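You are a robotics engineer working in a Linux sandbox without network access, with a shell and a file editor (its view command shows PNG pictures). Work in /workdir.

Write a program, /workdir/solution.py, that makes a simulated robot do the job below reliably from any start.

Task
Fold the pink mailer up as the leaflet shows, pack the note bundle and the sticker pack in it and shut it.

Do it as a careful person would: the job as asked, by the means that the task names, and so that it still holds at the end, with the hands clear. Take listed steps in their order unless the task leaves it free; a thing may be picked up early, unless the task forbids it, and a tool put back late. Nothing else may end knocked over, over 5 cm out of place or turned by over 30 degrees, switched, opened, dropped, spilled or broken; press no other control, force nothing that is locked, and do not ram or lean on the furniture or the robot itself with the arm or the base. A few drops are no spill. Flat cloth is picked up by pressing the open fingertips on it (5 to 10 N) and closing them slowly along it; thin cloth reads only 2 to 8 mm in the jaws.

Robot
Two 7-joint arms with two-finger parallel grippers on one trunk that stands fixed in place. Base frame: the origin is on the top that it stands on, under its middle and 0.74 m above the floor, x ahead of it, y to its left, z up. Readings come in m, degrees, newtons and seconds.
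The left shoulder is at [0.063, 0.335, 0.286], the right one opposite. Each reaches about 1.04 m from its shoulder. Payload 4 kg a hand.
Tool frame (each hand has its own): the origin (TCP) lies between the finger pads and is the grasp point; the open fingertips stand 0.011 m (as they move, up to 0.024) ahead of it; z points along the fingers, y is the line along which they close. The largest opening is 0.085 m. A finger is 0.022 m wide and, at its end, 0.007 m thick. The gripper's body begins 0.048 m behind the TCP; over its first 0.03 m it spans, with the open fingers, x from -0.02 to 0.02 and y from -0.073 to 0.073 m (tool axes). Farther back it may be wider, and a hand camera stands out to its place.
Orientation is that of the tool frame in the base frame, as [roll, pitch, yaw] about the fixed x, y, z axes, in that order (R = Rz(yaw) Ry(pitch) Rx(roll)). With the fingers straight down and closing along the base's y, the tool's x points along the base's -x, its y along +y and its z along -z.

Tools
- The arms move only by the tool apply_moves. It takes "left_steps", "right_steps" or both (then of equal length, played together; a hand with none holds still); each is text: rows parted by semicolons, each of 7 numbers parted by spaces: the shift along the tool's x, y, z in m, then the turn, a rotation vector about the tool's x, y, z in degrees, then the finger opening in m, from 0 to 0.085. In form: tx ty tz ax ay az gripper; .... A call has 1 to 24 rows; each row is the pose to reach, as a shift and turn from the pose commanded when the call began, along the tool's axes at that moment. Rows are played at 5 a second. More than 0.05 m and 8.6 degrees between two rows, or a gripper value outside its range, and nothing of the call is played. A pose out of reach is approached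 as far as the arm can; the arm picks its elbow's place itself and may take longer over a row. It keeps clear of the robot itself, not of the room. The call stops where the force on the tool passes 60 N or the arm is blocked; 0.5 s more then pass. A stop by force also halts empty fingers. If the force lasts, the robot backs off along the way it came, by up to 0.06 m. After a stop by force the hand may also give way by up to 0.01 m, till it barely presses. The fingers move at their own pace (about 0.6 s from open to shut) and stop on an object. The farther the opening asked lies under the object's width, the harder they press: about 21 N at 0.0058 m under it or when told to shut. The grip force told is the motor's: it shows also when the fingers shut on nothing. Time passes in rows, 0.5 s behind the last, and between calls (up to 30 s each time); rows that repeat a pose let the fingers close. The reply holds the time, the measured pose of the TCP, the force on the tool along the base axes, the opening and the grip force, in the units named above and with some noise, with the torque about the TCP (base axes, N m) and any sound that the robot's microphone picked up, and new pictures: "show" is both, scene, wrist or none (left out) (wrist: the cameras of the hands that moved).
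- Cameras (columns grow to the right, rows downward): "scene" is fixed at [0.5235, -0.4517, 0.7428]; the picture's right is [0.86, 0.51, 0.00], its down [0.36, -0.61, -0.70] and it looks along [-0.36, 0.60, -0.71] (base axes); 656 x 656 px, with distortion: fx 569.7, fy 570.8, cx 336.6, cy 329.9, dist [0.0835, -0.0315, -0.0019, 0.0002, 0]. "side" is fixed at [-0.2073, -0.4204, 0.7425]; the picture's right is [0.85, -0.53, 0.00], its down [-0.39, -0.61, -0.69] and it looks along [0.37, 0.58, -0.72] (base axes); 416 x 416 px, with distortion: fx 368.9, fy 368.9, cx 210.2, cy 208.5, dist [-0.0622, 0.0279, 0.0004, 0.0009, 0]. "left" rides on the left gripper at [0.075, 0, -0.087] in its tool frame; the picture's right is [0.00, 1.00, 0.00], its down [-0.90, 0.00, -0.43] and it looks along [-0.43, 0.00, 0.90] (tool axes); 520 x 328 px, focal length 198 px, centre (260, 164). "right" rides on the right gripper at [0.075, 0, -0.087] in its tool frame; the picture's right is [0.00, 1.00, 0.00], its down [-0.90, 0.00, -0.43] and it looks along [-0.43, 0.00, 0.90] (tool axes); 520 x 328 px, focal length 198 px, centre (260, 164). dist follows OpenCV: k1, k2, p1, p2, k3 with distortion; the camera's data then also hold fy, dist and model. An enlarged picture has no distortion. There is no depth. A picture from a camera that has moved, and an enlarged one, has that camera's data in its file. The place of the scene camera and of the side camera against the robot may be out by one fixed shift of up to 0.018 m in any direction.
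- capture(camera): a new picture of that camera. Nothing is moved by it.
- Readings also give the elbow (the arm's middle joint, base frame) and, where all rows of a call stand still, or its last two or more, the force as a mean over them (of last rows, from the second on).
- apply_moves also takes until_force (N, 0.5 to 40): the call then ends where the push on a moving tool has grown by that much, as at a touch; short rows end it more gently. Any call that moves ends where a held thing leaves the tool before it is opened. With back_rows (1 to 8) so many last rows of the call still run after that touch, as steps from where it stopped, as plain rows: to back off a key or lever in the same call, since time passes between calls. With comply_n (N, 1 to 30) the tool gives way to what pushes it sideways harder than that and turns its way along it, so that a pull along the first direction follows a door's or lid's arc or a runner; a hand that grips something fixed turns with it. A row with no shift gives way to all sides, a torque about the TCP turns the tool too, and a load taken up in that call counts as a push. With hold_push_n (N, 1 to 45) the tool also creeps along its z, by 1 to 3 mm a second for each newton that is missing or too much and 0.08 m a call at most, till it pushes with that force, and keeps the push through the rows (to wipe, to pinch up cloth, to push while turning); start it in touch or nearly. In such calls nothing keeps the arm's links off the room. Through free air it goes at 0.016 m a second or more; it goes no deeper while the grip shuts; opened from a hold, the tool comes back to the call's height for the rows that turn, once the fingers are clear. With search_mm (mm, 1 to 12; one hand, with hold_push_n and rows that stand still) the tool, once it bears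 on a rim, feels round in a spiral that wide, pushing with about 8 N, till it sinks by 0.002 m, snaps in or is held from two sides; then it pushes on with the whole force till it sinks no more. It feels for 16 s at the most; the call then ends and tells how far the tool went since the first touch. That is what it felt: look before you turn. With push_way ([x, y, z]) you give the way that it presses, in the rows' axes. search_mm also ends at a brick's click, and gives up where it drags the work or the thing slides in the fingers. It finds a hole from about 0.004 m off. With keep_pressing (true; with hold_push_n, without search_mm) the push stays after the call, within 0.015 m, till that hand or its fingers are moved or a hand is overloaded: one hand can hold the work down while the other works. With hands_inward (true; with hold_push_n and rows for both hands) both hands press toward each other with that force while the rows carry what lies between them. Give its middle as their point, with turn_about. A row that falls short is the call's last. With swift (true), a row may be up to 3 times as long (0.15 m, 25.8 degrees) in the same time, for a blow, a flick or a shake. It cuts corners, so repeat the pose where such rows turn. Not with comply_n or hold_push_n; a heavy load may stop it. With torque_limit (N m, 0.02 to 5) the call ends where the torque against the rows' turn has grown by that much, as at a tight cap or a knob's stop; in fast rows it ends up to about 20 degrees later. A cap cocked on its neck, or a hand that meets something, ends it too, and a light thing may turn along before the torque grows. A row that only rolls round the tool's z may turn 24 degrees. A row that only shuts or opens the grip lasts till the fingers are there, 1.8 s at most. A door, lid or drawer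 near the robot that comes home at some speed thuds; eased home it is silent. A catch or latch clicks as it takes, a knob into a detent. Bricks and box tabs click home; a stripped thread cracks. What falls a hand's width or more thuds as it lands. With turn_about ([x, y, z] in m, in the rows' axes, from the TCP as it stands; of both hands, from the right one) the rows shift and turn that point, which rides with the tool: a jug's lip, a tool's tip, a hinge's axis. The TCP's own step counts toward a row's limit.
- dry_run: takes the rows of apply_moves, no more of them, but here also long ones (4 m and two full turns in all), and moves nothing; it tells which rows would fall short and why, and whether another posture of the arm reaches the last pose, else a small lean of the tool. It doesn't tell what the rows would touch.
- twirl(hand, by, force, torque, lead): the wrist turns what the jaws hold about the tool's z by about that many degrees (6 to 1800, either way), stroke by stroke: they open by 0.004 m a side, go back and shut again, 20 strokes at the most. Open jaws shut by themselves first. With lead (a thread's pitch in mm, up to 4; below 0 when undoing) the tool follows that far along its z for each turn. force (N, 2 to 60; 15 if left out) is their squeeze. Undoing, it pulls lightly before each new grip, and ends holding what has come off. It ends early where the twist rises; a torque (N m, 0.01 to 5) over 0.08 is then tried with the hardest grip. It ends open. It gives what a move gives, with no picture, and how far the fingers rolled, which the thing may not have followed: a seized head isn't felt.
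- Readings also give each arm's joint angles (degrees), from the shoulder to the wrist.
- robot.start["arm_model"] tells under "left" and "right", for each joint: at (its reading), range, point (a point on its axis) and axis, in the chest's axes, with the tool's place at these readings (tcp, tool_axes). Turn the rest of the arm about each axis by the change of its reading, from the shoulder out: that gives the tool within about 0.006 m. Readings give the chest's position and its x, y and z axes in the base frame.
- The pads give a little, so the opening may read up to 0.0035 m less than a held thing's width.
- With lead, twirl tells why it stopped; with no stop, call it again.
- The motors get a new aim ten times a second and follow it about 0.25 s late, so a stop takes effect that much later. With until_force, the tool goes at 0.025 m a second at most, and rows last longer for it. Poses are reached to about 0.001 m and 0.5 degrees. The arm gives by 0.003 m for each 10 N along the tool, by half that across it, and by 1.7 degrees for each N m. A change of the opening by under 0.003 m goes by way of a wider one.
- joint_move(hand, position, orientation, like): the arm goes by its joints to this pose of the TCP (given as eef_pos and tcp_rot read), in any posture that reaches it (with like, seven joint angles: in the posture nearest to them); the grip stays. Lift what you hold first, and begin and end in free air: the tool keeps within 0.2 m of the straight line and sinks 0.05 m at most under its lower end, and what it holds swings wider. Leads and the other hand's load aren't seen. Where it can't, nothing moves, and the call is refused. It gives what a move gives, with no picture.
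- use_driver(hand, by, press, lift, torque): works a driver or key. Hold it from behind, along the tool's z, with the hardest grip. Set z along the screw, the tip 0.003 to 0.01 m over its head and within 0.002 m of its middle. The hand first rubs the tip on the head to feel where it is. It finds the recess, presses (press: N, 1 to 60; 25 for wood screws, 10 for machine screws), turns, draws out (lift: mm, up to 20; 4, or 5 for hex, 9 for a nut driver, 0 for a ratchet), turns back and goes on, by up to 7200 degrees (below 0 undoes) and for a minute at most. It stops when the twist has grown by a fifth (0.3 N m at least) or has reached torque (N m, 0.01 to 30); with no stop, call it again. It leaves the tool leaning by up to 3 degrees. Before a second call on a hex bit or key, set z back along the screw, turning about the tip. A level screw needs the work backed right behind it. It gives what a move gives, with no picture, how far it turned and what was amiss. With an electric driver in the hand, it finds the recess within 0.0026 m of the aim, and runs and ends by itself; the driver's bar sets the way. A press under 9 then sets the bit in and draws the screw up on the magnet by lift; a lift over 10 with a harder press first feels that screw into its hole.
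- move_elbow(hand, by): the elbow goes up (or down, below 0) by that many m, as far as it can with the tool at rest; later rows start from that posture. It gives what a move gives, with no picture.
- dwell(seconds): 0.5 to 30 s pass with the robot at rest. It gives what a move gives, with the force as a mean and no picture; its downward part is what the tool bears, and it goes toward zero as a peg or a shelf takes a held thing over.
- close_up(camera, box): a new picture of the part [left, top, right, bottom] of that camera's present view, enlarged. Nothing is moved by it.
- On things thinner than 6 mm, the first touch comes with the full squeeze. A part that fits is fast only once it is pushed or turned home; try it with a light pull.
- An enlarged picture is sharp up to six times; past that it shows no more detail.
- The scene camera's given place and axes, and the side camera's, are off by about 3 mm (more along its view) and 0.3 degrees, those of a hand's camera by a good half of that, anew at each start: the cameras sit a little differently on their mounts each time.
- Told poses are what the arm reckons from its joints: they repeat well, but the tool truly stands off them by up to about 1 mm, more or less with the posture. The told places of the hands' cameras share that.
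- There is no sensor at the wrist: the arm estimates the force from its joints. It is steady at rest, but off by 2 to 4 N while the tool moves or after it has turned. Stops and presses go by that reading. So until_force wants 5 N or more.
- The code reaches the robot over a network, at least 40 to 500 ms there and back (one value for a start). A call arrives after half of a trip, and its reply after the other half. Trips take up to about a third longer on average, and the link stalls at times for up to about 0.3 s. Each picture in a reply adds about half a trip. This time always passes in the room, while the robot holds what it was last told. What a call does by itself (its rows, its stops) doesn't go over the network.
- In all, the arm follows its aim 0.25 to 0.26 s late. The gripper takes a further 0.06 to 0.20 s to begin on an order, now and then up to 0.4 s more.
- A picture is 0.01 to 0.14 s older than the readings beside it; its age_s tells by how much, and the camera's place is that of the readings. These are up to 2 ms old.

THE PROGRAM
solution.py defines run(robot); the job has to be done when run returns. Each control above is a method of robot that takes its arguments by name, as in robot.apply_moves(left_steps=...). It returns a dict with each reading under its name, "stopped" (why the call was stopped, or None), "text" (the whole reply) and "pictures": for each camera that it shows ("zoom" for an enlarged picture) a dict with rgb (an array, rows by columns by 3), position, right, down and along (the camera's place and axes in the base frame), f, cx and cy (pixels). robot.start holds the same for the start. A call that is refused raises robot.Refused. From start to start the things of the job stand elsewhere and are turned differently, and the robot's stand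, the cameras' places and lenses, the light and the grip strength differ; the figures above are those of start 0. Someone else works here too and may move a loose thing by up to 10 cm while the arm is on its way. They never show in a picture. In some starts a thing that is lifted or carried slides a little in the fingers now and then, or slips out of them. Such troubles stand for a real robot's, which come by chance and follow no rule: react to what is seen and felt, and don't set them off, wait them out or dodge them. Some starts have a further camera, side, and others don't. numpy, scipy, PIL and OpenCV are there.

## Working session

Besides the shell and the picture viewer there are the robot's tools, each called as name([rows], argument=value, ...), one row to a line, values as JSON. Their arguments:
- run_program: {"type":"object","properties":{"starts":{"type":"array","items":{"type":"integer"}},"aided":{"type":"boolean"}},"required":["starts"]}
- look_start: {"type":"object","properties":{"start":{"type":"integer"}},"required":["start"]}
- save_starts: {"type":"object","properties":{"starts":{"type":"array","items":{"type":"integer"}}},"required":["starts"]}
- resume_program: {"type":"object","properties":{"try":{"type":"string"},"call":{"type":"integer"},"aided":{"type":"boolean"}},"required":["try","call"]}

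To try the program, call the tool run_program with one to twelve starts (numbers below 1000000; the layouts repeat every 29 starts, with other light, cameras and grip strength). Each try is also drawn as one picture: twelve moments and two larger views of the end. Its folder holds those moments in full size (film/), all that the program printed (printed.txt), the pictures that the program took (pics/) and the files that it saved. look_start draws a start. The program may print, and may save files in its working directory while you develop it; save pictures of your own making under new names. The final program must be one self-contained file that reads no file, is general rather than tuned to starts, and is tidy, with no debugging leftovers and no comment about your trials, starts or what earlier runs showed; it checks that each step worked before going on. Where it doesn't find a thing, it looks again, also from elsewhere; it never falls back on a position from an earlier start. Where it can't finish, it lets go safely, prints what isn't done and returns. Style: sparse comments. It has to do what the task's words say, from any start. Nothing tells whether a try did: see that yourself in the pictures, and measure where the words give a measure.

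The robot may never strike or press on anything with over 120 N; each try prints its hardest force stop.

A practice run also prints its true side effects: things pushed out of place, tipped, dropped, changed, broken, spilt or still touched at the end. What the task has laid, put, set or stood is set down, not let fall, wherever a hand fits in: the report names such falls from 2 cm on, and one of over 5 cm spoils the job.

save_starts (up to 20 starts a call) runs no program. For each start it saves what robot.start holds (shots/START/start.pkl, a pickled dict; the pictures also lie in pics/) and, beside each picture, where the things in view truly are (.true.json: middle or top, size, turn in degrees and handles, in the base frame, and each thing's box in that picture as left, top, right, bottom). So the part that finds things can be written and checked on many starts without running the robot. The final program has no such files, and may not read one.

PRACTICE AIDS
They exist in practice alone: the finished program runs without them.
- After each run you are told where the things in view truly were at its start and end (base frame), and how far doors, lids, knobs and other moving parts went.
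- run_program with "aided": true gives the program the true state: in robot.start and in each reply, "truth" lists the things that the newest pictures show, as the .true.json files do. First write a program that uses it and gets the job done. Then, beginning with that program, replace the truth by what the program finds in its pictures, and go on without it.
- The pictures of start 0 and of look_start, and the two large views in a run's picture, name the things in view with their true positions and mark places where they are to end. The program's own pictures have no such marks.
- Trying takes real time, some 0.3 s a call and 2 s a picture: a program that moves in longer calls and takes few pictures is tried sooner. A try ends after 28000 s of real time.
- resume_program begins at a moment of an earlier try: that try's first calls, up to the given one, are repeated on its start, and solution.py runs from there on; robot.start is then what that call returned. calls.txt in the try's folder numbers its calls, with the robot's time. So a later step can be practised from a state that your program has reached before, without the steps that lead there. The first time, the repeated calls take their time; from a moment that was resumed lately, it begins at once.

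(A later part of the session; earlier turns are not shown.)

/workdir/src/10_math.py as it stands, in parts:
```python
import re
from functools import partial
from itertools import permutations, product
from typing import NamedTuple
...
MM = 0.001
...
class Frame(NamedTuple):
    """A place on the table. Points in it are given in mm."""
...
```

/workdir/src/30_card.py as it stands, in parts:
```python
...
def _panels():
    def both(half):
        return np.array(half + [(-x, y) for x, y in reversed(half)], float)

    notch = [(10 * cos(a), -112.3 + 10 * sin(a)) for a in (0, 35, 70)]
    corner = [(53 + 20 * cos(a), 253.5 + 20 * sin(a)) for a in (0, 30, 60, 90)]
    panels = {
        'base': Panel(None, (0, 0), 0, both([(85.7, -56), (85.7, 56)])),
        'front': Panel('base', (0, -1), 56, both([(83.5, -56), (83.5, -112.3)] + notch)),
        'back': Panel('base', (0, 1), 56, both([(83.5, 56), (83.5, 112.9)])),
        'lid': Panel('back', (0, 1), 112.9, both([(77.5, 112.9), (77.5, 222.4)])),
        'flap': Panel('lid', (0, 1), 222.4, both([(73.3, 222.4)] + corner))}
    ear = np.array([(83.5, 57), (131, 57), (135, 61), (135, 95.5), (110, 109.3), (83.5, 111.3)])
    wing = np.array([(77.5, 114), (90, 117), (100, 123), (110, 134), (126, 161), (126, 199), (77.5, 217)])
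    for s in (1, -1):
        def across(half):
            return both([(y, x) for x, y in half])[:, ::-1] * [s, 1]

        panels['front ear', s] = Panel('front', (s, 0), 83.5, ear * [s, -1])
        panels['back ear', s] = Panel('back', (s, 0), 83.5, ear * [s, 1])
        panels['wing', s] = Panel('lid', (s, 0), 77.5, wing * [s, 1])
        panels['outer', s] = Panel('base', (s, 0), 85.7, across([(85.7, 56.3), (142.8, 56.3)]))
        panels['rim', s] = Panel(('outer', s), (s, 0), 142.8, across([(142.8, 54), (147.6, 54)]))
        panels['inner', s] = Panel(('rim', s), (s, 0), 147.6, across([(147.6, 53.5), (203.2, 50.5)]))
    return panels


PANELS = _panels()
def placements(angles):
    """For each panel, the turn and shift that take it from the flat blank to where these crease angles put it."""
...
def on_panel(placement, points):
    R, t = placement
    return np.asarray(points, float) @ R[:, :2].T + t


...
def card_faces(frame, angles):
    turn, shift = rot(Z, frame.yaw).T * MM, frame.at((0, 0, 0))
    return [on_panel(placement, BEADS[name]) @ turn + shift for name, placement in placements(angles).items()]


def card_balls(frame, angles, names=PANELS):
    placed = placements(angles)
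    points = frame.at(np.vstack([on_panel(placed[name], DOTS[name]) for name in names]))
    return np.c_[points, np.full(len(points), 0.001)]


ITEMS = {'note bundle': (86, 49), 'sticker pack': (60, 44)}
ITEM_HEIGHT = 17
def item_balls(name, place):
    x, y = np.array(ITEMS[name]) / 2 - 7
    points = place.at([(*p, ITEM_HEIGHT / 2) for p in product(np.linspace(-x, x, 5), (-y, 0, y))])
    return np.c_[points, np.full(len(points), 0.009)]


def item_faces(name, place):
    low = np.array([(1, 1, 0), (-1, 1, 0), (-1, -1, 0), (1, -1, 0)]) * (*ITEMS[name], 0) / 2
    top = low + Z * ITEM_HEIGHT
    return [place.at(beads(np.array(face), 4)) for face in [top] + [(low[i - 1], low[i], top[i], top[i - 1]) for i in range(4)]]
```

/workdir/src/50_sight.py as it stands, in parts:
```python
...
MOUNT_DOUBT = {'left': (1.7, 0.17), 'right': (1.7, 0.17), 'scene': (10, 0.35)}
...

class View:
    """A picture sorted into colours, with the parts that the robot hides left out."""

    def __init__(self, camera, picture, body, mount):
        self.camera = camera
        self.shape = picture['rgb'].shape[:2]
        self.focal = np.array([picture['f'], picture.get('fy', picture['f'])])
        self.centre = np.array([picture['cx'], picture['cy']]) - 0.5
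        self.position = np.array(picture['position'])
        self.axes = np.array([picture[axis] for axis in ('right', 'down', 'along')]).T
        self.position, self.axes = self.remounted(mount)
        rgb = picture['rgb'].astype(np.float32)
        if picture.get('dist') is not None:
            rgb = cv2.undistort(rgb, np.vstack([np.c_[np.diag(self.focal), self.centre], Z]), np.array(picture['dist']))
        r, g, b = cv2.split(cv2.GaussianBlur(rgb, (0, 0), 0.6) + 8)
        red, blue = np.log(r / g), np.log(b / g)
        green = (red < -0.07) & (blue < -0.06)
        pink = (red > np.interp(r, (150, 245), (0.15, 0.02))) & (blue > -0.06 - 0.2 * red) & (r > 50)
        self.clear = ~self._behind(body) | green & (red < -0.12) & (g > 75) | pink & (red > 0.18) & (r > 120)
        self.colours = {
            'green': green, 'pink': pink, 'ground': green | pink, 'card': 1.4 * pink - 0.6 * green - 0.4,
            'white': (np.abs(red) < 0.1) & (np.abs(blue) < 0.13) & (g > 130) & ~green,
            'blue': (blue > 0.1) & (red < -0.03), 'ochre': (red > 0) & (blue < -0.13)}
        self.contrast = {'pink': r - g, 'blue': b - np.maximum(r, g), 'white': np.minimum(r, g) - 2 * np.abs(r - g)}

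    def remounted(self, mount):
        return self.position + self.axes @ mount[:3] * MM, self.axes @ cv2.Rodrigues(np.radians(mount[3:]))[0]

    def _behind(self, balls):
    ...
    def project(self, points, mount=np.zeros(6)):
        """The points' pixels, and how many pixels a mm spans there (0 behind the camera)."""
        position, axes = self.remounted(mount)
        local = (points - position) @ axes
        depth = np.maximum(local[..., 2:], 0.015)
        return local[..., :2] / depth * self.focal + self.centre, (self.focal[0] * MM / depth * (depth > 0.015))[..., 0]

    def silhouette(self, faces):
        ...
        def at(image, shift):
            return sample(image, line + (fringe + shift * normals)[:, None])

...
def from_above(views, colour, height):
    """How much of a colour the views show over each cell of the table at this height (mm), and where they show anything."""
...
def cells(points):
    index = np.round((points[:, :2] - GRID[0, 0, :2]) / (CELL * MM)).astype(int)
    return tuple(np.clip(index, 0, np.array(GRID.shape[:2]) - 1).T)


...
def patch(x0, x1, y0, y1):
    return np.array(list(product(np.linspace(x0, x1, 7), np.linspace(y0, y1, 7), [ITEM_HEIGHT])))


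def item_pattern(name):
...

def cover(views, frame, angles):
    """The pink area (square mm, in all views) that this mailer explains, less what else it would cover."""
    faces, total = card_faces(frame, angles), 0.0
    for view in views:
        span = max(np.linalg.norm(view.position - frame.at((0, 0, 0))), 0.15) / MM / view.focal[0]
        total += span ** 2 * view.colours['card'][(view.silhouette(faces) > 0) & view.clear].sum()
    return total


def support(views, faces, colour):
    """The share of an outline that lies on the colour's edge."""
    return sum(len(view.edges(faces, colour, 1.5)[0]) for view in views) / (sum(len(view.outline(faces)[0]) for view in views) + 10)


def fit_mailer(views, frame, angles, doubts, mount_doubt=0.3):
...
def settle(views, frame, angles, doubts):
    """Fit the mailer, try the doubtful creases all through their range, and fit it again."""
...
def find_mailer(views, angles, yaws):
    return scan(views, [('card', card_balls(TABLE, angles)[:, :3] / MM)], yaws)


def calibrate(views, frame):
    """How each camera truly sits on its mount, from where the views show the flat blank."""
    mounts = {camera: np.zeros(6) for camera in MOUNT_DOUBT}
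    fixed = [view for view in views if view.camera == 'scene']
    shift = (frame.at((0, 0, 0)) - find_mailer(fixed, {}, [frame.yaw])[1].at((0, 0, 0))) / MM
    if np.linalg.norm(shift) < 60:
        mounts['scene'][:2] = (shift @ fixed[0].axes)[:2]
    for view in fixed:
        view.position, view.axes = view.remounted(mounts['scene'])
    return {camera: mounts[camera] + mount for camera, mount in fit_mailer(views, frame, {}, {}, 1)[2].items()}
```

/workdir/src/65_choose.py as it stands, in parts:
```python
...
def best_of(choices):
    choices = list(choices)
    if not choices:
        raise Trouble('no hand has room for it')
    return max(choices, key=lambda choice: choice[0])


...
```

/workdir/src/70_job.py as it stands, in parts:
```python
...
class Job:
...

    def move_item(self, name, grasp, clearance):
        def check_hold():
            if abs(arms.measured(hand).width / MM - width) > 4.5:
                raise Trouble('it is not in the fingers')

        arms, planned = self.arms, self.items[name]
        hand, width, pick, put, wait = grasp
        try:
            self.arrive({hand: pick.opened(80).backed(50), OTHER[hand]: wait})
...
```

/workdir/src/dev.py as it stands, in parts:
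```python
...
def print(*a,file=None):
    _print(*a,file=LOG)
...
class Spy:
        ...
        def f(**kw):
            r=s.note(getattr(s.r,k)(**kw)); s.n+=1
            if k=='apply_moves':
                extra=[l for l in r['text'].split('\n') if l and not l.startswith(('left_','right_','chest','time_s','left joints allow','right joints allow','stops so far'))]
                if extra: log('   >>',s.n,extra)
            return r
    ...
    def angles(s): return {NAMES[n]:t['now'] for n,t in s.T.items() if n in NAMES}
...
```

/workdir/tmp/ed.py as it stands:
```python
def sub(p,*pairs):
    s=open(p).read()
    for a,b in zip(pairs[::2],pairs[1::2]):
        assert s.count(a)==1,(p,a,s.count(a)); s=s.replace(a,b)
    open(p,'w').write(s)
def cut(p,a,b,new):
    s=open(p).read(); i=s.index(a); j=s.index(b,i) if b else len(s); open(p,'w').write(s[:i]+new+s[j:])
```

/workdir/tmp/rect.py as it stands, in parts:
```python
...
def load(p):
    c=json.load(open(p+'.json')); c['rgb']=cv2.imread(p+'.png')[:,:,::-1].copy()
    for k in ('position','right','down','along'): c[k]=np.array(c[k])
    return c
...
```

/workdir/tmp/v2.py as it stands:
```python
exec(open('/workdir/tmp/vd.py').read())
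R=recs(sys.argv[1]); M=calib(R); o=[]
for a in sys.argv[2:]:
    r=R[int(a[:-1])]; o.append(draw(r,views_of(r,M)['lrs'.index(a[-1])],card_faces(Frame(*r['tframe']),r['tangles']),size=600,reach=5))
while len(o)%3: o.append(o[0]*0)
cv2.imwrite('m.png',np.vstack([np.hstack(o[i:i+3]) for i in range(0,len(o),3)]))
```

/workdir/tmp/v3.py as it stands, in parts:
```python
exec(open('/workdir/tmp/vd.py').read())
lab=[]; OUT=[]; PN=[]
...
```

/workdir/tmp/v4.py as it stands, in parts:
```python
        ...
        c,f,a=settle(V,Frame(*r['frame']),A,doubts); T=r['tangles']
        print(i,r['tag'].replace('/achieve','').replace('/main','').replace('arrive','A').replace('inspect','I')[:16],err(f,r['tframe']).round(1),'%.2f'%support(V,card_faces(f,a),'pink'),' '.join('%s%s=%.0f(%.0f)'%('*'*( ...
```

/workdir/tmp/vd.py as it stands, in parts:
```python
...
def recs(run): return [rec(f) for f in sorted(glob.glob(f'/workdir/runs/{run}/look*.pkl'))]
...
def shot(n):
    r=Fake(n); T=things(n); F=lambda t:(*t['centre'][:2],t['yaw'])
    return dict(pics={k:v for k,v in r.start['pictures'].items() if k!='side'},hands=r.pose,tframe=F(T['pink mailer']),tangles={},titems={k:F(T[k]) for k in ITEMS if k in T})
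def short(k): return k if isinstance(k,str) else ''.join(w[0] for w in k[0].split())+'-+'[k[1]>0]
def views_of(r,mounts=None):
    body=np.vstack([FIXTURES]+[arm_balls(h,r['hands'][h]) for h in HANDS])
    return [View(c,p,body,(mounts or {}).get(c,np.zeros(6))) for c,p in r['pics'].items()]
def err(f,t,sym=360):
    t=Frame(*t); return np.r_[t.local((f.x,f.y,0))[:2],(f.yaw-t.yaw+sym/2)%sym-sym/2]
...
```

```bash
cd /workdir && cp -r src src_bak_0330 && python - <<'E'
import sys; sys.path.insert(0,'tmp')
from ed import *
sub('src/50_sight.py',
"""        self.position = np.array(picture['position'])
        self.axes = np.array([picture[axis] for axis in ('right', 'down', 'along')]).T
        self.position, self.axes = self.remounted(mount)
""","""        self.told = np.array(picture['position']), np.array([picture[axis] for axis in ('right', 'down', 'along')]).T
        self.seat(mount)
""",
"""    def remounted(self, mount):
        return self.position + self.axes @ mount[:3] * MM, self.axes @ cv2.Rodrigues(np.radians(mount[3:]))[0]
""","""    def seat(self, mount):
        self.position, self.axes = remounted(*self.told, mount)

    def hide(self, faces):
        if faces:
            self.clear = self.clear & (self.silhouette(faces) == 0)
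""",
"position, axes = self.remounted(mount)","position, axes = remounted(self.position, self.axes, mount)",
"class View:","""def remounted(position, axes, mount):
    return position + axes @ mount[:3] * MM, axes @ cv2.Rodrigues(np.radians(mount[3:]))[0]


class View:""",
"def cover(views","""def may_lie_at(views, name, place):
    \"\"\"Whether the views show the item's colours at this place, as far as they show it at all.\"\"\"
    hits, shown = np.sum([[layer[cells(place.at(points))].sum() for layer in from_above(views, colour, ITEM_HEIGHT)]
                          for colour, points in item_pattern(name)[:-1]], 0)
    return hits >= 0.4 * (shown - 20)


def cover(views""")
cut('src/50_sight.py','def calibrate(',None,'''def calibrate(views, frame):
    """How each camera truly sits on its mount, from where the views show the flat blank."""
    mounts = {camera: np.zeros(6) for camera in MOUNT_DOUBT}
    fixed = [view for view in views if view.camera == 'scene']
    shift = (frame.at((0, 0, 0)) - find_mailer(fixed, {}, [frame.yaw])[1].at((0, 0, 0))) / MM
    if np.linalg.norm(shift) < 60:
        mounts['scene'][:2] = (shift @ fixed[0].axes)[:2]
    for view in fixed:
        view.seat(mounts['scene'])
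    return {camera: mounts[camera] + mount for camera, mount in fit_mailer(views, frame, {}, {}, 1)[2].items()}


class Tracker:
    """Where the mailer and the items are, and how far each crease is folded."""

    def __init__(self):
        self.mounts = {camera: np.zeros(6) for camera in MOUNT_DOUBT}
        self.frame = None
        self.angles = {}
        self.before = {}
        self.locked = set()
        self.items = {}
        self.bare = None

    def angle(self, name):
        return self.angles.get(name, 0.0)

    def gape(self):
        return 180 - self.angle('back') - self.angle('lid')

    def expect(self, angles):
        """Note where some creases should now stand; the next look checks them against where they stood before."""
        self.before = {**{name: self.angle(name) for name in angles}, **self.before}
        self.angles.update(angles)

    def is_bare(self, name, spot):
        x, y = np.array(ITEMS[name]) / 2 + (12, 25)
        return self.bare[cells(spot.at(patch(-x, x, -y, y)))].mean() > 0.95

    def discover(self, views):
        near = [view for view in views if view.camera != 'scene']
        frame = fit_mailer(near, find_mailer(near, {}, range(-180, 180, 5))[1], {}, {}, 1)[0]
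        if support(near, card_faces(frame, {}), 'pink') < 0.45:
            return False
        self.frame, self.mounts = frame, calibrate(views, frame)
        for view in views:
            view.seat(self.mounts[view.camera])
        bare = (from_above(views, 'ground', 0)[0] > 0.6).astype(np.uint8)
        self.track(views)
        for balls in [card_balls(frame, {})] + [item_balls(*item) for item in self.items.items()]:
            for row, column in zip(*cells(balls)):
                cv2.circle(bare, (int(column), int(row)), 8 if balls[0, 3] > 0.005 else 3, 1, -1)
        self.bare = bare
        return True

    def track(self, views):
        """Bring the mailer and the items up to date; tells whether the mailer was seen."""
        def fits_well(share):
            return support(views, card_faces(*best_of(fits)[1:]), 'pink') > share

        placed = placements(self.angles)
        doubts = {name: 20 if name in self.before else 3 for name, panel in PANELS.items() if name in self.before
                  or name not in self.locked and on_panel(placed[name], panel.outline)[:, 2].max() > 6}
        states = [self.angles] + [{**self.angles, **self.before}] * bool(self.before)
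        fits = [settle(views, self.frame, angles, doubts) for angles in states]
        if not fits_well(0.72):
            yaws = self.frame.yaw + np.linspace(-1, 1, 45) * (70 if self.locked else 130)
            fits += [settle(views, find_mailer(views, angles, yaws)[1], angles, doubts) for angles in states]
            if not fits_well(0.45):
                return False
        _, self.frame, self.angles = best_of(fits)
        self.before = {}
        self._track_items([copy(view) for view in views])
        return True

    def _track_items(self, views):
        tall = [face[face[:, 2] > 0.019] for face in card_faces(self.frame, self.angles)]
        for view in views:
            view.hide([face for face in tall if len(face) > 2])
        for name in ITEMS:
            merit, place = find_item(views, name)
            if merit > 0.5:
                self.items[name] = place
            elif name in self.items and not may_lie_at(views, name, self.items[name]):
                del self.items[name]


''')
sub('src/10_math.py','import re\n','import re\nfrom copy import copy\n')
E
cat > tmp/v5.py <<'E'
# tracker over recorded looks (state before each look comes from the record)
exec(open('/workdir/tmp/vd.py').read())
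_fi=find_item; MER={}
def find_item(V,n):
    MER[n]=_fi(V,n); return MER[n]
for run in sys.argv[1:]:
    R=recs(run); K=Tracker(); t0=time.time(); ok=K.discover(views_of(R[0])+views_of(R[1])); print('##',run,ok,'%.0fs'%(time.time()-t0))
    cv2.imwrite(f'bare_{run}.png',K.bare[::-1,::-1]*255)
    for i,r in enumerate(R):
        if i<1: continue
        t0=time.time(); V=views_of(r,K.mounts); T=r['tangles']
        if i>1:
            K.frame=Frame(*r['frame']); K.expect({n:r['angles'][n] for n in r['unsure']}); ok=K.track(V)
        for s in (1,-1):
            if T.get(('outer',s),0)>80 and K.angle(('outer',s))>78:
                N=[(n,s) for n in ('outer','rim','inner','front ear','back ear')]; K.locked|=set(N); K.angles.update({n:90 for n in N})
        sp=support(V,card_faces(K.frame,K.angles),'pink'); e=err(K.frame,r['tframe'])
        A=' '.join('%s%s=%.0f(%.0f)'%('*'*(n in r['unsure']),short(n),K.angle(n),T[n]) for n in T if abs(K.angle(n)-T[n])>(20 if 'ear' in n[0] else 6))
        I=' '.join('%s %.2f%s'%(k[0],MER[k][0],'' if k in K.items and np.abs(err(K.items[k],r['titems'][k],180)).max()<3 else err(K.items[k],r['titems'][k],180).round() if k in K.items else 'LOST') for k in ITEMS)
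        if A or np.abs(e).max()>2 or sp<0.8 or not ok or '[' in I or 'LOST' in I or 'move_item' in r['tag'] or i==1: print(i,r['tag'].replace('/achieve','').replace('/main','').replace('arrive','A').replace('inspect','I')[:16],'' if ok else 'UNSEEN',e.round(1),'%.2f'%sp,A,I,'%.0fs'%(time.time()-t0))
E
cd tmp; (python v5.py 056_start56 056_start32 056_start57 047_start42 > o1.txt &  python v5.py 050_start51 050_start30 050_start58 > o2.txt; wait); cat o1.txt o2.txt
```

```text
## 056_start56 True 2s
1 survey  [ 0.3 -0.7  0. ] 0.98  n 0.81 s 0.89 0s
2 A/move_item/clea  [ 0.3 -1.3  0. ] 0.95  n 0.82 s 0.80 1s
14 A/pin/fold_ears  [-0.9 -1.8 -0.1] 0.93  n 0.81[ 1.  4. -0.] s 0.84 1s
19 A/pin/roll_side  [ 0.5 -1.2 -0.1] 0.93  n 0.82 s 0.82[  4. -18.   4.] 1s
22 A/move_item/pack  [ 2.  -0.2 -0.1] 0.94  n 0.79 s 0.82 1s
23 I  [ 0.  -2.2 -0.2] 0.98  n 0.87 s 0.85 1s
24 A/move_item/pack  [ 0.3 -0.5 -0.3] 0.95  n 0.47 s 0.86 1s
25 I  [ 0.3 -2.7 -0.2] 0.97  n 0.84 s 0.87 1s
26 A/lower_lid  [-0.  -2.8 -0.4] 0.95  n 0.70 s 0.85 1s
27 I  [-0.3 -1.2  0.1] 0.97  n 0.50[ 1.  1. -7.] s 0.58[-168. -528.   64.] 2s
28 A/pin/tuck_flap  [ 0.8 -0.7 -0.1] 0.93  n 0.48[ 1.  1. -7.] s 0.59[-168. -528.   63.] 1s
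29 tuck_flap  [ 0.2 -1.1  0.2] 0.94  n 0.47[ 1. -0. -7.] s 0.59[-168. -528.   64.] 2s
30 I  [-0.3 -1.6 -0.1] 0.97 *lid=104(90) *flap=81(89) n 0.49[ 1. -0. -7.] s 0.58[-168. -528.   64.] 2s
## 056_start32 True 2s
1 survey  [-0.8 -0.4 -0.1] 0.98  n 0.87 s 0.63 0s
2 A/move_item/clea  [-1.4 -0.9 -0.2] 0.94  n 0.88 s 0.90 1s
4 A/move_item/clea  [-2.   0.6 -0.1] 0.97  n 0.83 s 0.89 1s
7 I  [-1.2  0.1 -0.1] 0.96  n 0.81[-2.  3. -0.] s 0.90 1s
8 A/pin/raise_fron  [-0.5  0.3  0. ] 0.94  n 0.31[-2.  3. -0.] s 0.31 1s
10 A/carry_blank  [-1.1  1.2 -0.2] 0.91  n 0.81 s 0.62[-10.  -9. -87.] 1s
11 I  [-1.   1.  -0.1] 0.95  n 0.81[-2.  3. -0.] s 0.91 1s
14 A/carry_blank  [-0.1  1.7 -0.2] 0.92  n 0.55[-61. 167.  15.] s 0.56[ -9.   9. -89.] 1s
16 A/pin/fold_ears  [ 0.9  0.7 -0.1] 0.92  n 0.83 s 0.57[  7.  -9. -90.] 1s
18 A/pin/fold_ears  [-1.3  1.8 -0.1] 0.79  n 0.82 s 0.36 1s
23 A/pin/roll_side  [ 0.2  0.5 -0.3] 0.75  n 0.83 s 0.46 1s
24 roll_side  [ 1.5  0.6 -0.3] 0.65  n 0.82 s 0.95 9s
26 A/move_item/pack  [ 0.5  1.6 -0.6] 0.79  n 0.92 s 0.59[-10.  -9. -85.] 1s
28 A/move_item/pack  [0.3 0.5 0.2] 0.69  n 0.78 s 0.91 5s
30 A/lower_lid  [-0.2 -2.   0.1] 0.83  n 0.54 s 0.69 1s
31 I  [-0.   0.9 -0.1] 0.90 *w+=82(88) n 0.47LOST s 0.26[ 7.  3. -2.] 2s
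32 A/pin/tuck_flap  [0.2 0.6 0. ] 0.87 w+=82(88) n 0.57[207. 507. -40.] s 0.26[ 7.  3. -2.] 1s
33 tuck_flap  [-0.5 -0.4  0. ] 0.88 w+=82(89) n 0.51[206. 507. -43.] s 0.29[ 7.  4. -2.] 1s
34 I  [ 0.5  4.6 -0.2] 0.84 w+=79(88) w-=81(89) n 0.47[206. 507. -43.] s 0.31[ 7.  3. -2.] 2s
## 056_start57 True 2s
1 survey  [ 0.6  0.  -0. ] 0.76  n 0.84 s 0.87 0s
2 A/move_item/clea  [-0.1  0.6  0.1] 0.94  n 0.85 s 0.84 1s
3 I  [ 0.7 -0.2  0.1] 0.83  n 0.74 s 0.32LOST 1s
4 A/pin/raise_fron  [ 0.8 -1.1 -0. ] 0.80  n 0.36 s 0.42LOST 1s
5 I  [ 1.3 -0.5  0.1] 0.90  n 0.73 s 0.37LOST 1s
7 I  [-0.2  1.5 -0.1] 0.76  n 0.71 s 0.38LOST 1s
8 A/pin/raise_back  [ 0.2  0.6 -0.2] 0.88  n 0.84 s 0.67[ 7. -9. 52.] 1s
9 I  [ 0.2  1.3 -0.2] 0.92  n 0.72 s 0.38LOST 2s
10 A/carry_blank  [ 0.3  1.2 -0.1] 0.70  n 0.84 s 0.85 4s
11 I  [ 0.4 -1.4 -0.2] 0.89 flap=24(18) n 0.74 s 0.39LOST 1s
12 A/pin/fold_ears  [ 1.3 -0.5 -0.3] 0.63 flap=25(18) n 0.84 s 0.78[-9. -8. 89.] 4s
13 I  [ 0.1 -0.8 -0.2] 0.84 flap=27(18) n 0.74 s 0.33LOST 2s
14 A/pin/fold_ears  [-1.3 -1.6 -0.2] 0.82 flap=27(18) n 0.85 s 0.33LOST 1s
15 I  [ 0.6 -0.8 -0. ] 0.95 flap=26(18) n 0.76 s 0.38LOST 2s
16 A/pin/roll_side  [-0. -1. -0.] 0.89 flap=26(18) n 0.84 s 0.24LOST 1s
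17 roll_side  [-0.5 -0.7 -0.1] 0.92 flap=26(18) n 0.85 s 0.24LOST 1s
18 I  [ 1.  -1.1  0.2] 0.97 flap=27(18) n 0.74 s 0.38LOST 3s
19 A/pin/roll_side  [ 1.1 -1.1  0.2] 0.92 flap=28(18) w-=7(0) n 0.84 s 0.32LOST 1s
20 roll_side  [ 1.5 -1.5 -0.1] 0.88 flap=31(18) w-=15(0) n 0.35 s 0.94 1s
21 I  [ 1.1 -1.6  0. ] 0.96 w-=9(0) n 0.73 s 0.38LOST 2s
22 A/move_item/pack  [-0.4 -1.7 -0.3] 0.88 w-=9(0) n 0.92 s 0.54[357. -44.   6.] 1s
23 I  [ 1.2 -1.7  0. ] 0.96 lid=-19(-25) w-=9(0) n 0.86 s 0.33[357. -44.   6.] 1s
24 A/move_item/pack  [ 2.8  0.  -0.5] 0.92 front=94(87) lid=-19(-25) w-=11(0) n 0.43 s 0.90 1s
25 I  [ 1.1 -1.8  0. ] 0.95 lid=-19(-25) w-=9(0) n 0.87 s 0.88 1s
26 A/lower_lid  [ 0.5 -3.7 -0.1] 0.93  n 0.61 s 0.54 1s
27 I  [ 0.5 -1.   0. ] 0.97  n 0.33LOST s 0.17[-9. -2. -9.] 2s
28 A/pin/tuck_flap  [ 1.4 -0.9 -0.2] 0.86  n 0.36LOST s 0.17[-9. -2. -9.] 1s
29 tuck_flap  [ 0.1 -1.8  0.4] 0.92  n 0.32LOST s 0.17[-9. -2. -9.] 1s
30 I  [ 0.4 -0.9 -0. ] 0.88 *lid=109(95) *flap=66(84) n 0.34LOST s 0.17[-9. -2. -9.] 2s
## 047_start42 True 2s
1 survey  [ 1.3  0.1 -0. ] 0.98  n 0.89 s 0.84 0s
2 A/move_item/clea  [ 3.   0.2 -0.3] 0.95  n 0.91 s 0.81 1s
3 I  [1.5 0.2 0. ] 0.96  n 0.82 s 0.80[-9.  7. 87.] 1s
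4 A/move_item/clea  [ 1.9  0.2 -0.3] 0.96  n 0.88 s 0.81 1s
5 I  [1.4 0.2 0. ] 0.96  n 0.32LOST s 0.80[-10.   6.  87.] 1s
6 A/turn_blank  [ 0.9  0.7 -0.1] 0.92  n 0.51[-1. -5.  8.] s 0.80[-9.  7. 87.] 1s
7 I  [ 0.2 -0.6 -0. ] 0.98  n 0.33[-1. -5.  8.] s 0.81[-10.   6.  87.] 1s
8 A/turn_blank  [ 0.8 -0.1 -0.1] 0.96  n 0.76[ 5. -2. -0.] s 0.80 1s
9 I  [ 0.1 -0.6 -0. ] 0.98  n 0.33[ 5. -2. -0.] s 0.80[-10.   6.  87.] 1s
10 A/pin/raise_fron  [ 0.6 -0.9 -0.1] 0.89  n 0.54[-1. -5.  9.] s 0.81[-10.   6.  87.] 1s
11 I  [ 0.  -0.5  0.1] 0.97  n 0.34[-1. -5.  9.] s 0.80[-10.   6.  87.] 1s
12 A/pin/raise_fron  [ 1.  -0.8  0.1] 0.91  n 0.52[-1. -0.  5.] s 0.81[-10.   6.  87.] 1s
13 I  [-0.3 -0.4  0.1] 0.92  n 0.33[-1. -0.  5.] s 0.80[-10.   6.  87.] 1s
14 A/carry_blank  [ 1.4 -1.1 -0.1] 0.83  n 0.53[ 666. -221.   58.] s 0.90 1s
15 I  [-0.4 -0.2 -0. ] 0.92  n 0.33LOST s 0.80[-10.   6.  87.] 1s
17 I  [-0.8 -0.1 -0.1] 0.85 w-=3(-34) *flap=73(-48) *lid=65(104) w+=1(-34) n 0.33 s 0.80[-10.   6.  87.] 2s
18 A/pin/raise_back  [-0.5 -1.4  0.1] 0.88 w-=4(-34) flap=71(-48) lid=65(104) w+=2(-34) n 0.83 s 0.81 1s
19 I  [-0.8 -0.5  0. ] 0.83 w-=-9(-34) *flap=62(-62) *lid=94(104) w+=-3(-34) n 0.32 s 0.80[-10.   6.  87.] 2s
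20 A/pin/raise_back  [ 0.1 -1.5  0.2] 0.83 w-=-9(-34) flap=62(-62) lid=94(104) w+=-8(-34) n 0.73 s 0.81 1s
21 I  [-0.6 -0.6 -0. ] 0.83 w-=-11(-34) *flap=56(-63) *lid=93(104) w+=-14(-34) n 0.33 s 0.80[-10.   6.  87.] 2s
22 A/pin/raise_back  [ 0.1 -1.3  0.2] 0.84 w-=-11(-34) flap=56(-63) lid=98(104) w+=-17(-34) n 0.80 s 0.81 1s
23 I  [-0.9 -0.5 -0.1] 0.83 w-=-14(-34) *flap=58(-64) *lid=97(104) w+=-19(-34) n 0.33 s 0.80[-10.   6.  87.] 2s
24 A/carry_blank  [ 1.  -0.6  0. ] 0.65 w-=-13(-34) flap=58(-64) w+=-21(-34) n 0.50[ 678. -221.   82.] s 0.90 3s
25 I  [-1.5 -0.3  0. ] 0.92 w-=-23(-34) flap=61(-64) n 0.33LOST s 0.80[-10.   6.  87.] 1s
26 A/pin/raise_back  [-0.1 -1.3  0. ] 0.90 w-=-25(-34) flap=61(-64) n 0.82 s 0.80 1s
27 I  [-1.4 -1.   0.1] 0.86 w-=-22(-34) *flap=62(-64) n 0.33 s 0.79[-10.   6.  87.] 2s
## 050_start51 True 2s
1 survey  [0.6 0.6 0.1] 0.99  n 0.85 s 0.84 0s
2 A/move_item/clea  [0.4 0.5 0.1] 0.93  n 0.77 s 0.90 1s
3 I  [0.4 0.5 0.1] 0.98  n 0.77 s 0.79[-0. -4. -0.] 1s
4 A/pin/raise_fron  [ 0.7 -0.4  0. ] 0.90  n 0.77 s 0.80[ 4. 15. -5.] 1s
5 I  [0.7 0.4 0.1] 0.89  n 0.78 s 0.79[-0. -4. -1.] 1s
7 I  [-0.5  1.1  0. ] 0.95  n 0.79 s 0.79[-0. -4. -1.] 1s
8 A/pin/raise_back  [-0.7  0.9 -0. ] 0.96  n 0.79 s 0.79[ 4. 15. -5.] 1s
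9 I  [-0.5  1.  -0.1] 0.80  n 0.77 s 0.79[-0. -3. -0.] 2s
10 A/carry_blank  [-1.9  1.1 -0.1] 0.74  n 0.84 s 0.77 1s
11 I  [ 0.9 -0.  -0. ] 0.96  n 0.78 s 0.79[-0. -3. -1.] 1s
12 A/pin/fold_ears  [1.4 0.3 0.1] 0.81  n 0.49 s 0.46[-0. -3. -1.] 1s
13 I  [ 0.5  0.2 -0. ] 0.90  n 0.77 s 0.79[-0. -3. -1.] 2s
14 A/pin/fold_ears  [-0.4  0.1 -0.1] 0.87  n 0.77 s 0.79[ 4. 14. -6.] 1s
15 I  [0.5 0.1 0.2] 0.94  n 0.77 s 0.79[-0. -3. -0.] 2s
16 A/pin/roll_side  [0.4 0.5 0.1] 0.84  n 0.77 s 0.79[ 4. 14. -7.] 1s
17 roll_side  [0.3 0.5 0. ] 0.94  n 0.77 s 0.79[ 5. 15. -8.] 1s
18 I  [ 0.9 -0.2 -0. ] 0.95  n 0.77 s 0.79[-0. -3. -1.] 4s
19 A/pin/roll_side  [ 1.2  0.4 -0.2] 0.90  n 0.61 s 0.79[-0. -3. -0.] 1s
20 roll_side  [2.1 0.7 0.1] 0.91 lid=-16(-23) n 0.89 s 0.79[ 4. 15. -3.] 1s
21 I  [ 1.  -0.6  0.1] 0.92  n 0.77 s 0.79[-0. -3. -1.] 3s
22 A/move_item/pack  [-0.9  0.8  0.3] 0.94  n 0.93 s 0.90 1s
23 I  [ 1.  -0.5  0.2] 0.95  n 0.95 s 0.79[-0. -3. -0.] 1s
24 A/move_item/pack  [-0.4  1.5  0.1] 0.89  n 0.55 s 0.92 1s
26 A/move_item/pack  [-0.7  0.1  0.4] 0.93  n 0.57[ -18. -550.    1.] s 0.89 1s
29 I  [ 1.   0.6 -0.4] 0.92 *flap=17(9) n 0.53[-337.   26.   61.] s 0.17[ 4.  4. -1.] 2s
30 A/pin/tuck_flap  [1.6 0.3 0.1] 0.83  n 0.48[-337.   26.   61.] s 0.21[ 4.  4. -1.] 1s
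31 tuck_flap  [0.9 0.6 0.2] 0.91  n 0.48[-338.   27.   61.] s 0.35LOST 2s
32 I  [0.3 0.7 0.3] 0.93  n 0.53[-333.    2.   66.] s 0.17LOST 2s
33 A/pin/tuck_flap  [1.5 0.6 0.1] 0.81  n 0.47[-333.    2.   66.] s 0.21LOST 1s
34 tuck_flap  [1.  0.7 0. ] 0.87  n 0.47[-333.    3.   66.] s 0.47LOST 2s
35 I  [ 0.5  0.6 -0.1] 0.78 *lid=108(96) n 0.52[-332.    4.   65.] s 0.20LOST 2s
## 050_start30 True 2s
1 survey  [-1.2  0.9 -0. ] 0.99  n 0.90 s 0.87 0s
2 A/move_item/clea  [-1.3  1.1  0.1] 0.90  n 0.92 s 0.71[ -7. -13. -43.] 1s
3 I  [-1.1  1.   0. ] 0.93  n 0.88[-0. -3. -1.] s 0.66 1s
5 I  [-1.4  1.   0.1] 0.93  n 0.89[-0. -3. -1.] s 0.65 1s
6 A/carry_blank  [-2.7 -0.4  0.1] 0.94  n 0.93 s 0.91 1s
7 I  [-0.  -0.7 -0. ] 0.92  n 0.87[-1. -4. -0.] s 0.65 1s
11 I  [-0.2 -0.3 -0.2] 0.84  n 0.88[-1. -4. -1.] s 0.65 2s
13 I  [-1.6 -0.9  0.1] 0.91  n 0.88[-0. -3. -1.] s 0.63 1s
15 I  [-1.4  0.3  0. ] 0.87  n 0.88[-0. -4. -1.] s 0.67 1s
16 A/pin/fold_ears  [-1.4  0.4 -0.1] 0.57  n 0.89[ 2. -4. -1.] s 0.86[-3.  2.  1.] 5s
17 I  [-1.1  0.3  0. ] 0.88  n 0.88[-0. -4. -1.] s 0.66 1s
18 A/pin/roll_side  [-1.2  0.6  0. ] 0.77  n 0.92 s 0.91 1s
20 I  [-1.1 -0.6  0.1] 0.94  n 0.89[-1. -4. -1.] s 0.68 2s
23 I  [-0.7 -0.1  0. ] 0.95 *i-=90(84) n 0.88[-1. -4. -0.] s 0.65 2s
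24 A/move_item/pack  [-2.6 -0.4 -0.6] 0.91 i-=90(84) n 0.75 s 0.92 1s
25 I  [-0.7 -0.4 -0.1] 0.95 i-=90(84) n 0.92 s 0.66 1s
26 A/move_item/pack  [-0.9  1.4 -0.3] 0.93 i-=90(84) n 0.77 s 0.93 1s
27 I  [-0.9 -0.4 -0. ] 0.94 i-=90(84) n 0.90 s 0.86 1s
28 A/lower_lid  [-1.1 -0.5 -0.2] 0.94 i-=90(84) n 0.80 s 0.81 1s
29 I  [-1.1  0.7  0.1] 0.92  n 0.34LOST s 0.17LOST 2s
30 A/pin/tuck_flap  [-0.7  0.3  0.1] 0.80  n 0.35LOST s 0.17LOST 1s
31 tuck_flap  [-0.7  0.9 -0.2] 0.89  n 0.36LOST s 0.17LOST 1s
32 I  [-1.   0.6 -0.4] 0.91 *lid=103(92) *flap=81(88) n 0.34LOST s 0.17LOST 1s
## 050_start58 True 2s
1 survey  [-0.   1.3  0. ] 0.98  n 0.89 s 0.87 0s
2 A/move_item/clea  [-0.6  0.9  0.1] 0.95  n 0.68[-2. -3. -1.] s 0.90 1s
4 A/pin/raise_fron  [ 0.6 -0.1  0.2] 0.91  n 0.68[-2. -3. -2.] s 0.26 1s
8 A/pin/raise_back  [-1.1  0.1 -0. ] 0.94  n 0.68[-2. -3. -2.] s 0.94 1s
10 A/carry_blank  [-0.3  0.7  0.1] 0.93  n 0.51[-126. -296.   29.] s 0.65[-671.  577.   -9.] 1s
12 A/pin/fold_ears  [1.  0.  0.1] 0.66  n 0.68[-2. -3. -1.] s 0.50[-15.  -5. -42.] 4s
14 A/pin/fold_ears  [-0.5  1.1  0.2] 0.71  n 0.68[-2. -3. -1.] s 0.32 4s
16 A/pin/roll_side  [0.  0.3 0.1] 0.92  n 0.68[-2. -3. -1.] s 0.51[-22.  -2. -28.] 1s
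17 roll_side  [0.1 0.9 0.1] 0.93  n 0.68[-2. -3. -1.] s 0.27[-22.  -2. -28.] 1s
18 I  [1.  0.3 0. ] 0.95 back=81(92) *r+=22(41) *i+=88(73) n 0.89 s 0.80 2s
19 A/pin/roll_side  [-0.1  0.7 -0.2] 0.85 r+=22(41) i+=89(73) n 0.68[-2. -3. -1.] s 0.26 1s
20 I  [ 0.6  0.6 -0.1] 0.94 back=81(92) *r+=24(42) *i+=84(73) n 0.89 s 0.80 4s
21 A/pin/roll_side  [-0.3  0.8 -0.1] 0.83 r+=26(42) i+=85(73) n 0.68[-2. -3. -1.] s 0.26 1s
22 I  [0.8 1.  0.1] 0.94 back=81(91) *r+=22(42) *i+=90(72) n 0.89 s 0.80 4s
23 A/carry_blank  [0.4 0.3 0. ] 0.96 r+=22(42) i+=90(72) n 0.51[-297.  -32.  -88.] s 0.81 1s
24 I  [ 0.3  0.3 -0.1] 0.94 r+=20(42) i+=89(72) n 0.89 s 0.79 2s
25 A/pin/roll_side  [-0.4  0.9 -0. ] 0.88 r+=18(42) i+=90(72) n 0.68[-2. -3. -1.] s 0.28 1s
26 I  [0.6 0.4 0. ] 0.96 back=81(92) *r+=19(42) *i+=91(73) n 0.89 s 0.80 4s
27 A/pin/roll_side  [-0.4  0.8 -0.1] 0.90 r+=17(42) i+=94(73) n 0.68[-2. -3. -1.] s 0.27 1s
28 I  [ 0.4  0.6 -0. ] 0.96 back=81(91) *r+=20(42) *i+=90(73) n 0.89 s 0.80 2s
```

```bash
cd /workdir/tmp && cat > v6.py <<'E'
exec(open('/workdir/tmp/vd.py').read())
for run in '056_start56 056_start32 056_start57 050_start51 050_start30 050_start58'.split():
    R=recs(run)
    for i,r in enumerate(R):
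        if r['tag'].startswith('roll_side'):
            print(run,i,err(Frame(*r['tframe']),R[i-2]['tframe']),'after',err(Frame(*R[i+1]['tframe']),r['tframe']),{short(k):round(v,1) for k,v in r['tangles'].items() if k[0] in('outer','rim','inner')})
E
python v6.py; python v2.py 050_start51 20l 20r 20s
```

```text
056_start56 17 [-1.18  0.41  0.69] after [-0.25  2.06 -0.72] {'i+': 26.6, 'r+': 0.4, 'o+': -0.2, 'o-': 0.1, 'r-': -0.0, 'i-': -0.0}
056_start56 20 [ 0.95  1.14 -0.74] after [-0.62  0.11 -0.2 ] {'i+': 90.7, 'r+': 88.5, 'o+': 89.5, 'o-': -0.2, 'r-': 0.5, 'i-': 26.3}
056_start32 21 [-0.84  0.24  0.61] after [ 0.87  3.4  -1.56] {'i+': 26.1, 'r+': 0.2, 'o+': -0.2, 'r-': -0.1, 'i-': -0.0, 'o-': 0.1}
056_start32 24 [ 1.69  0.34 -0.24] after [-0.78  0.03 -0.14] {'i+': 90.5, 'r+': 88.7, 'o+': 89.5, 'r-': 0.3, 'i-': 25.7, 'o-': 0.8}
056_start57 17 [-1.22  0.3   0.8 ] after [-1.02  2.23 -1.2 ] {'i+': 26.1, 'r+': 0.2, 'o+': -0.2, 'i-': -0.0, 'r-': -0.0, 'o-': 0.1}
056_start57 20 [ 1.76  1.03 -0.57] after [-0.94  0.02 -0.14] {'i+': 88.7, 'r+': 90.6, 'o+': 89.5, 'i-': 26.0, 'r-': 0.3, 'o-': -0.2}
050_start51 17 [-1.36  0.52  0.77] after [-0.51  2.59 -1.08] {'i-': -0.0, 'r-': -0.0, 'o-': 0.1, 'i+': 26.7, 'r+': 0.3, 'o+': -0.2}
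050_start51 20 [ 1.44 -0.7  -0.45] after [-1.45  0.2  -0.08] {'i-': 27.8, 'r-': 0.4, 'o-': -0.2, 'i+': 84.2, 'r+': 95.0, 'o+': 89.5}
050_start30 19 [-0.72  0.95  0.72] after [ 0.67  2.02 -0.82] {'i-': -0.0, 'r-': -0.0, 'o+': -0.2, 'o-': 0.0, 'r+': 0.4, 'i+': 26.8}
050_start30 22 [ 1.58  0.04 -0.57] after [-0.94 -0.22  0.07] {'i-': 26.3, 'r-': 0.3, 'o+': 89.6, 'o-': -0.2, 'r+': 95.0, 'i+': 84.2}
050_start58 17 [-1.04 -0.72  0.18] after [ 6.14  6.43 -0.64] {'r-': -0.0, 'i-': -0.0, 'o-': 0.1, 'o+': -0.2, 'r+': 0.3, 'i+': 27.0}
```

View /workdir/tmp/m.png

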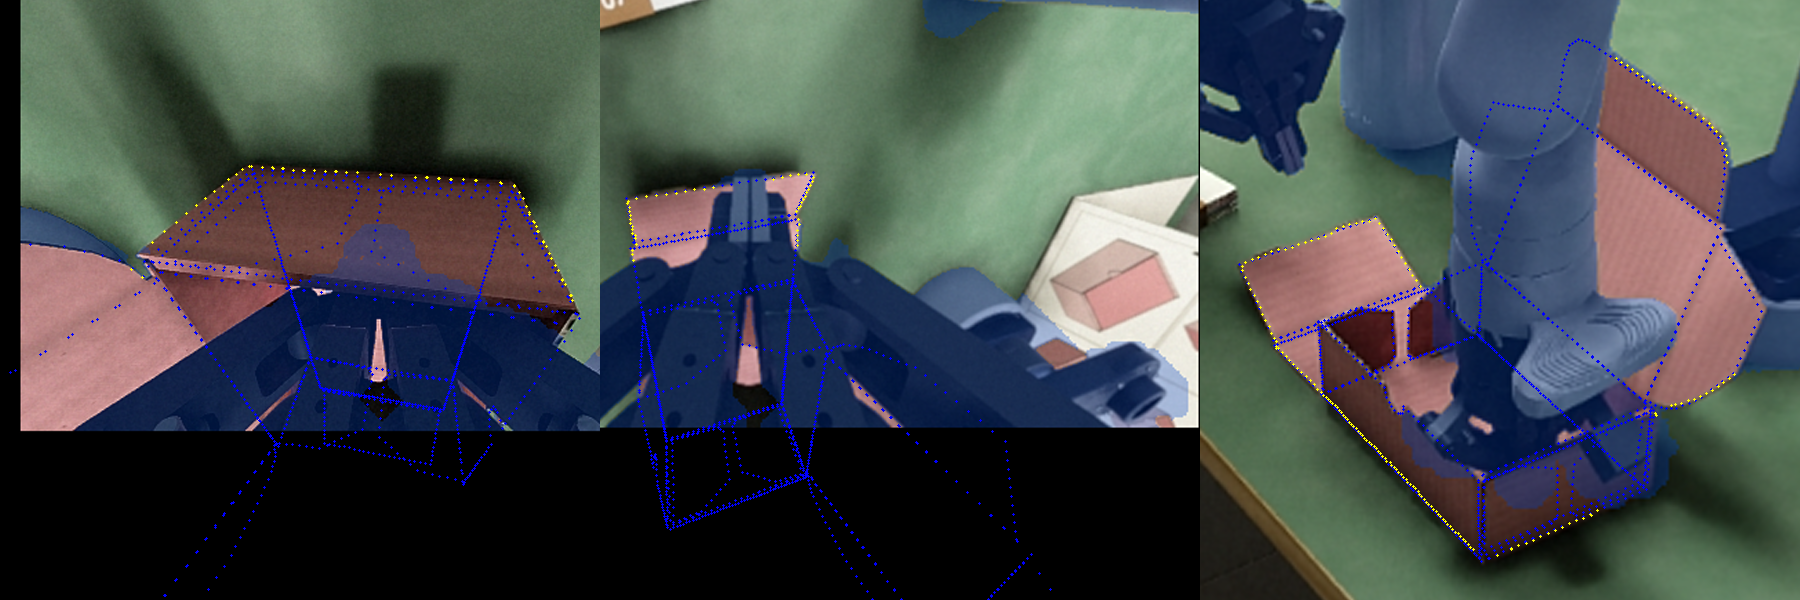

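```bash
cd /workdir/tmp && cat > v7.py <<'E'
# merit and outline support of true items and of the best false place (true item masked out)
exec(open('/workdir/tmp/vd.py').read())
out=[]
def go(tag,V,r):
    tall=[f[f[:,2]>0.019] for f in card_faces(Frame(*r['tframe']),r['tangles'])]
    for v in V: v.hide([f for f in tall if len(f)>2])
    for k in ITEMS:
        if k not in r['titems']: continue
        t=Frame(*r['titems'][k])
        for hide in (0,1):
            W=[copy(v) for v in V]
            if hide:
                for v in W: v.hide([t.at([(a*60,b*45,10) for a,b in ((1,1),(1,-1),(-1,-1),(-1,1))])])
            m,p=find_item(W,k); e=err(p,t,180); F=item_faces(k,p); col=item_pattern(k)[0][0]
            out.append((tag,k[0],m,support(W,F,col),np.hypot(*e[:2]),abs(e[2]),p.x,p.y))
if sys.argv[1]=='s':
    for n in range(29): r=shot(n); go(f's{n}',views_of(r),r)
for run in sys.argv[2:]:
    R=recs(run); K=Tracker(); V=views_of(R[0])+views_of(R[1]); K.discover(V); go(run[-2:]+'S',V,R[1])
    for i,r in enumerate(R):
        if i>1 and r['tangles']['lid']<30 and ('move_item' in r['tag'] or r['tag'].startswith('insp') and (i%4==3 or i>21)): go(run[-2:]+r['tag'][0]+str(i),views_of(r,K.mounts),r)
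pickle.dump(out,open('v7%s.pkl'%sys.argv[1],'wb'))
E
(python v7.py s 056_start56 056_start32 & python v7.py r 056_start57 047_start42 050_start51 050_start30 050_start58; wait); python - <<'E'
import pickle,numpy as np
O=pickle.load(open('v7s.pkl','rb'))+pickle.load(open('v7r.pkl','rb'))
for k in 'ns':
    for name,sel in (('true',lambda o:o[4]<7 and o[5]<8 and o[0][0]!='s'),('near',lambda o:o[4]<40 and not(o[4]<7 and o[5]<8) and o[0][0]!='s'),('false',lambda o:o[4]>40)):
        L=[o for o in O if o[1]==k and sel(o)]
        L.sort(key=lambda o:o[2]*(1 if name=='true' else -1))
        print(k,name,len(L),' '.join('%s:%.2f/%.2f'%(o[0],o[2],o[3])+('(%.2f %.2f)'%o[6:] if name=='false' else '') for o in L[:12]))
        if name=='true': print('   support',np.percentile([o[3] for o in L],[0,10,50]).round(2))
E
```

```text
n true 68 51a24:0.62/0.60 58a2:0.68/0.52 57i7:0.71/0.50 57i11:0.74/0.51 57i3:0.74/0.47 30a24:0.75/0.32 57i15:0.76/0.53 30a26:0.76/0.54 51a2:0.77/0.45 51i15:0.77/0.44 51i3:0.77/0.43 51i11:0.78/0.45
   support [0.32 0.42 0.57]
n near 0 
n false 115 32a4:0.67/0.34(0.48 -0.29) 32a28:0.67/0.33(0.48 -0.29) 42a4:0.65/0.25(0.45 0.08) 32S:0.61/0.41(0.44 0.54) 57a22:0.57/0.19(0.21 -0.53) 51a26:0.57/0.34(0.19 -0.52) 51a26:0.57/0.34(0.19 -0.52) 30S:0.57/0.22(0.22 -0.55) 42a2:0.57/0.33(0.44 0.45) 51a22:0.55/0.30(0.19 -0.52) s11:0.55/0.19(0.44 0.44) s11:0.55/0.19(0.44 0.44)
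s true 65 57i3:0.32/0.31 57i15:0.38/0.42 57i11:0.39/0.43 32S:0.63/0.80 51i25:0.64/0.70 30i7:0.65/0.58 30i23:0.65/0.55 30i11:0.65/0.54 30i25:0.66/0.53 30i3:0.66/0.58 30i15:0.67/0.59 32i3:0.70/0.87
   support [0.31 0.58 0.91]
s near 8 42i7:0.81/0.47 42i15:0.80/0.47 42i3:0.80/0.46 42i11:0.80/0.47 30a2:0.71/0.36 32a26:0.59/0.44 57i7:0.38/0.26 57i23:0.33/0.23
s false 108 s11:0.61/0.38(0.22 0.43) s14:0.60/0.36(0.15 -0.43) s27:0.59/0.31(0.10 -0.52) s27:0.59/0.31(0.10 -0.52) 56i25:0.59/0.32(0.09 -0.51) 56i15:0.59/0.36(0.09 -0.51) 56a2:0.59/0.32(0.09 -0.51) 56i23:0.59/0.31(0.09 -0.51) 56i3:0.58/0.33(0.09 -0.51) 56i11:0.58/0.32(0.09 -0.51) 56i7:0.58/0.30(0.09 -0.51) s4:0.57/0.38(0.21 -0.47)
```

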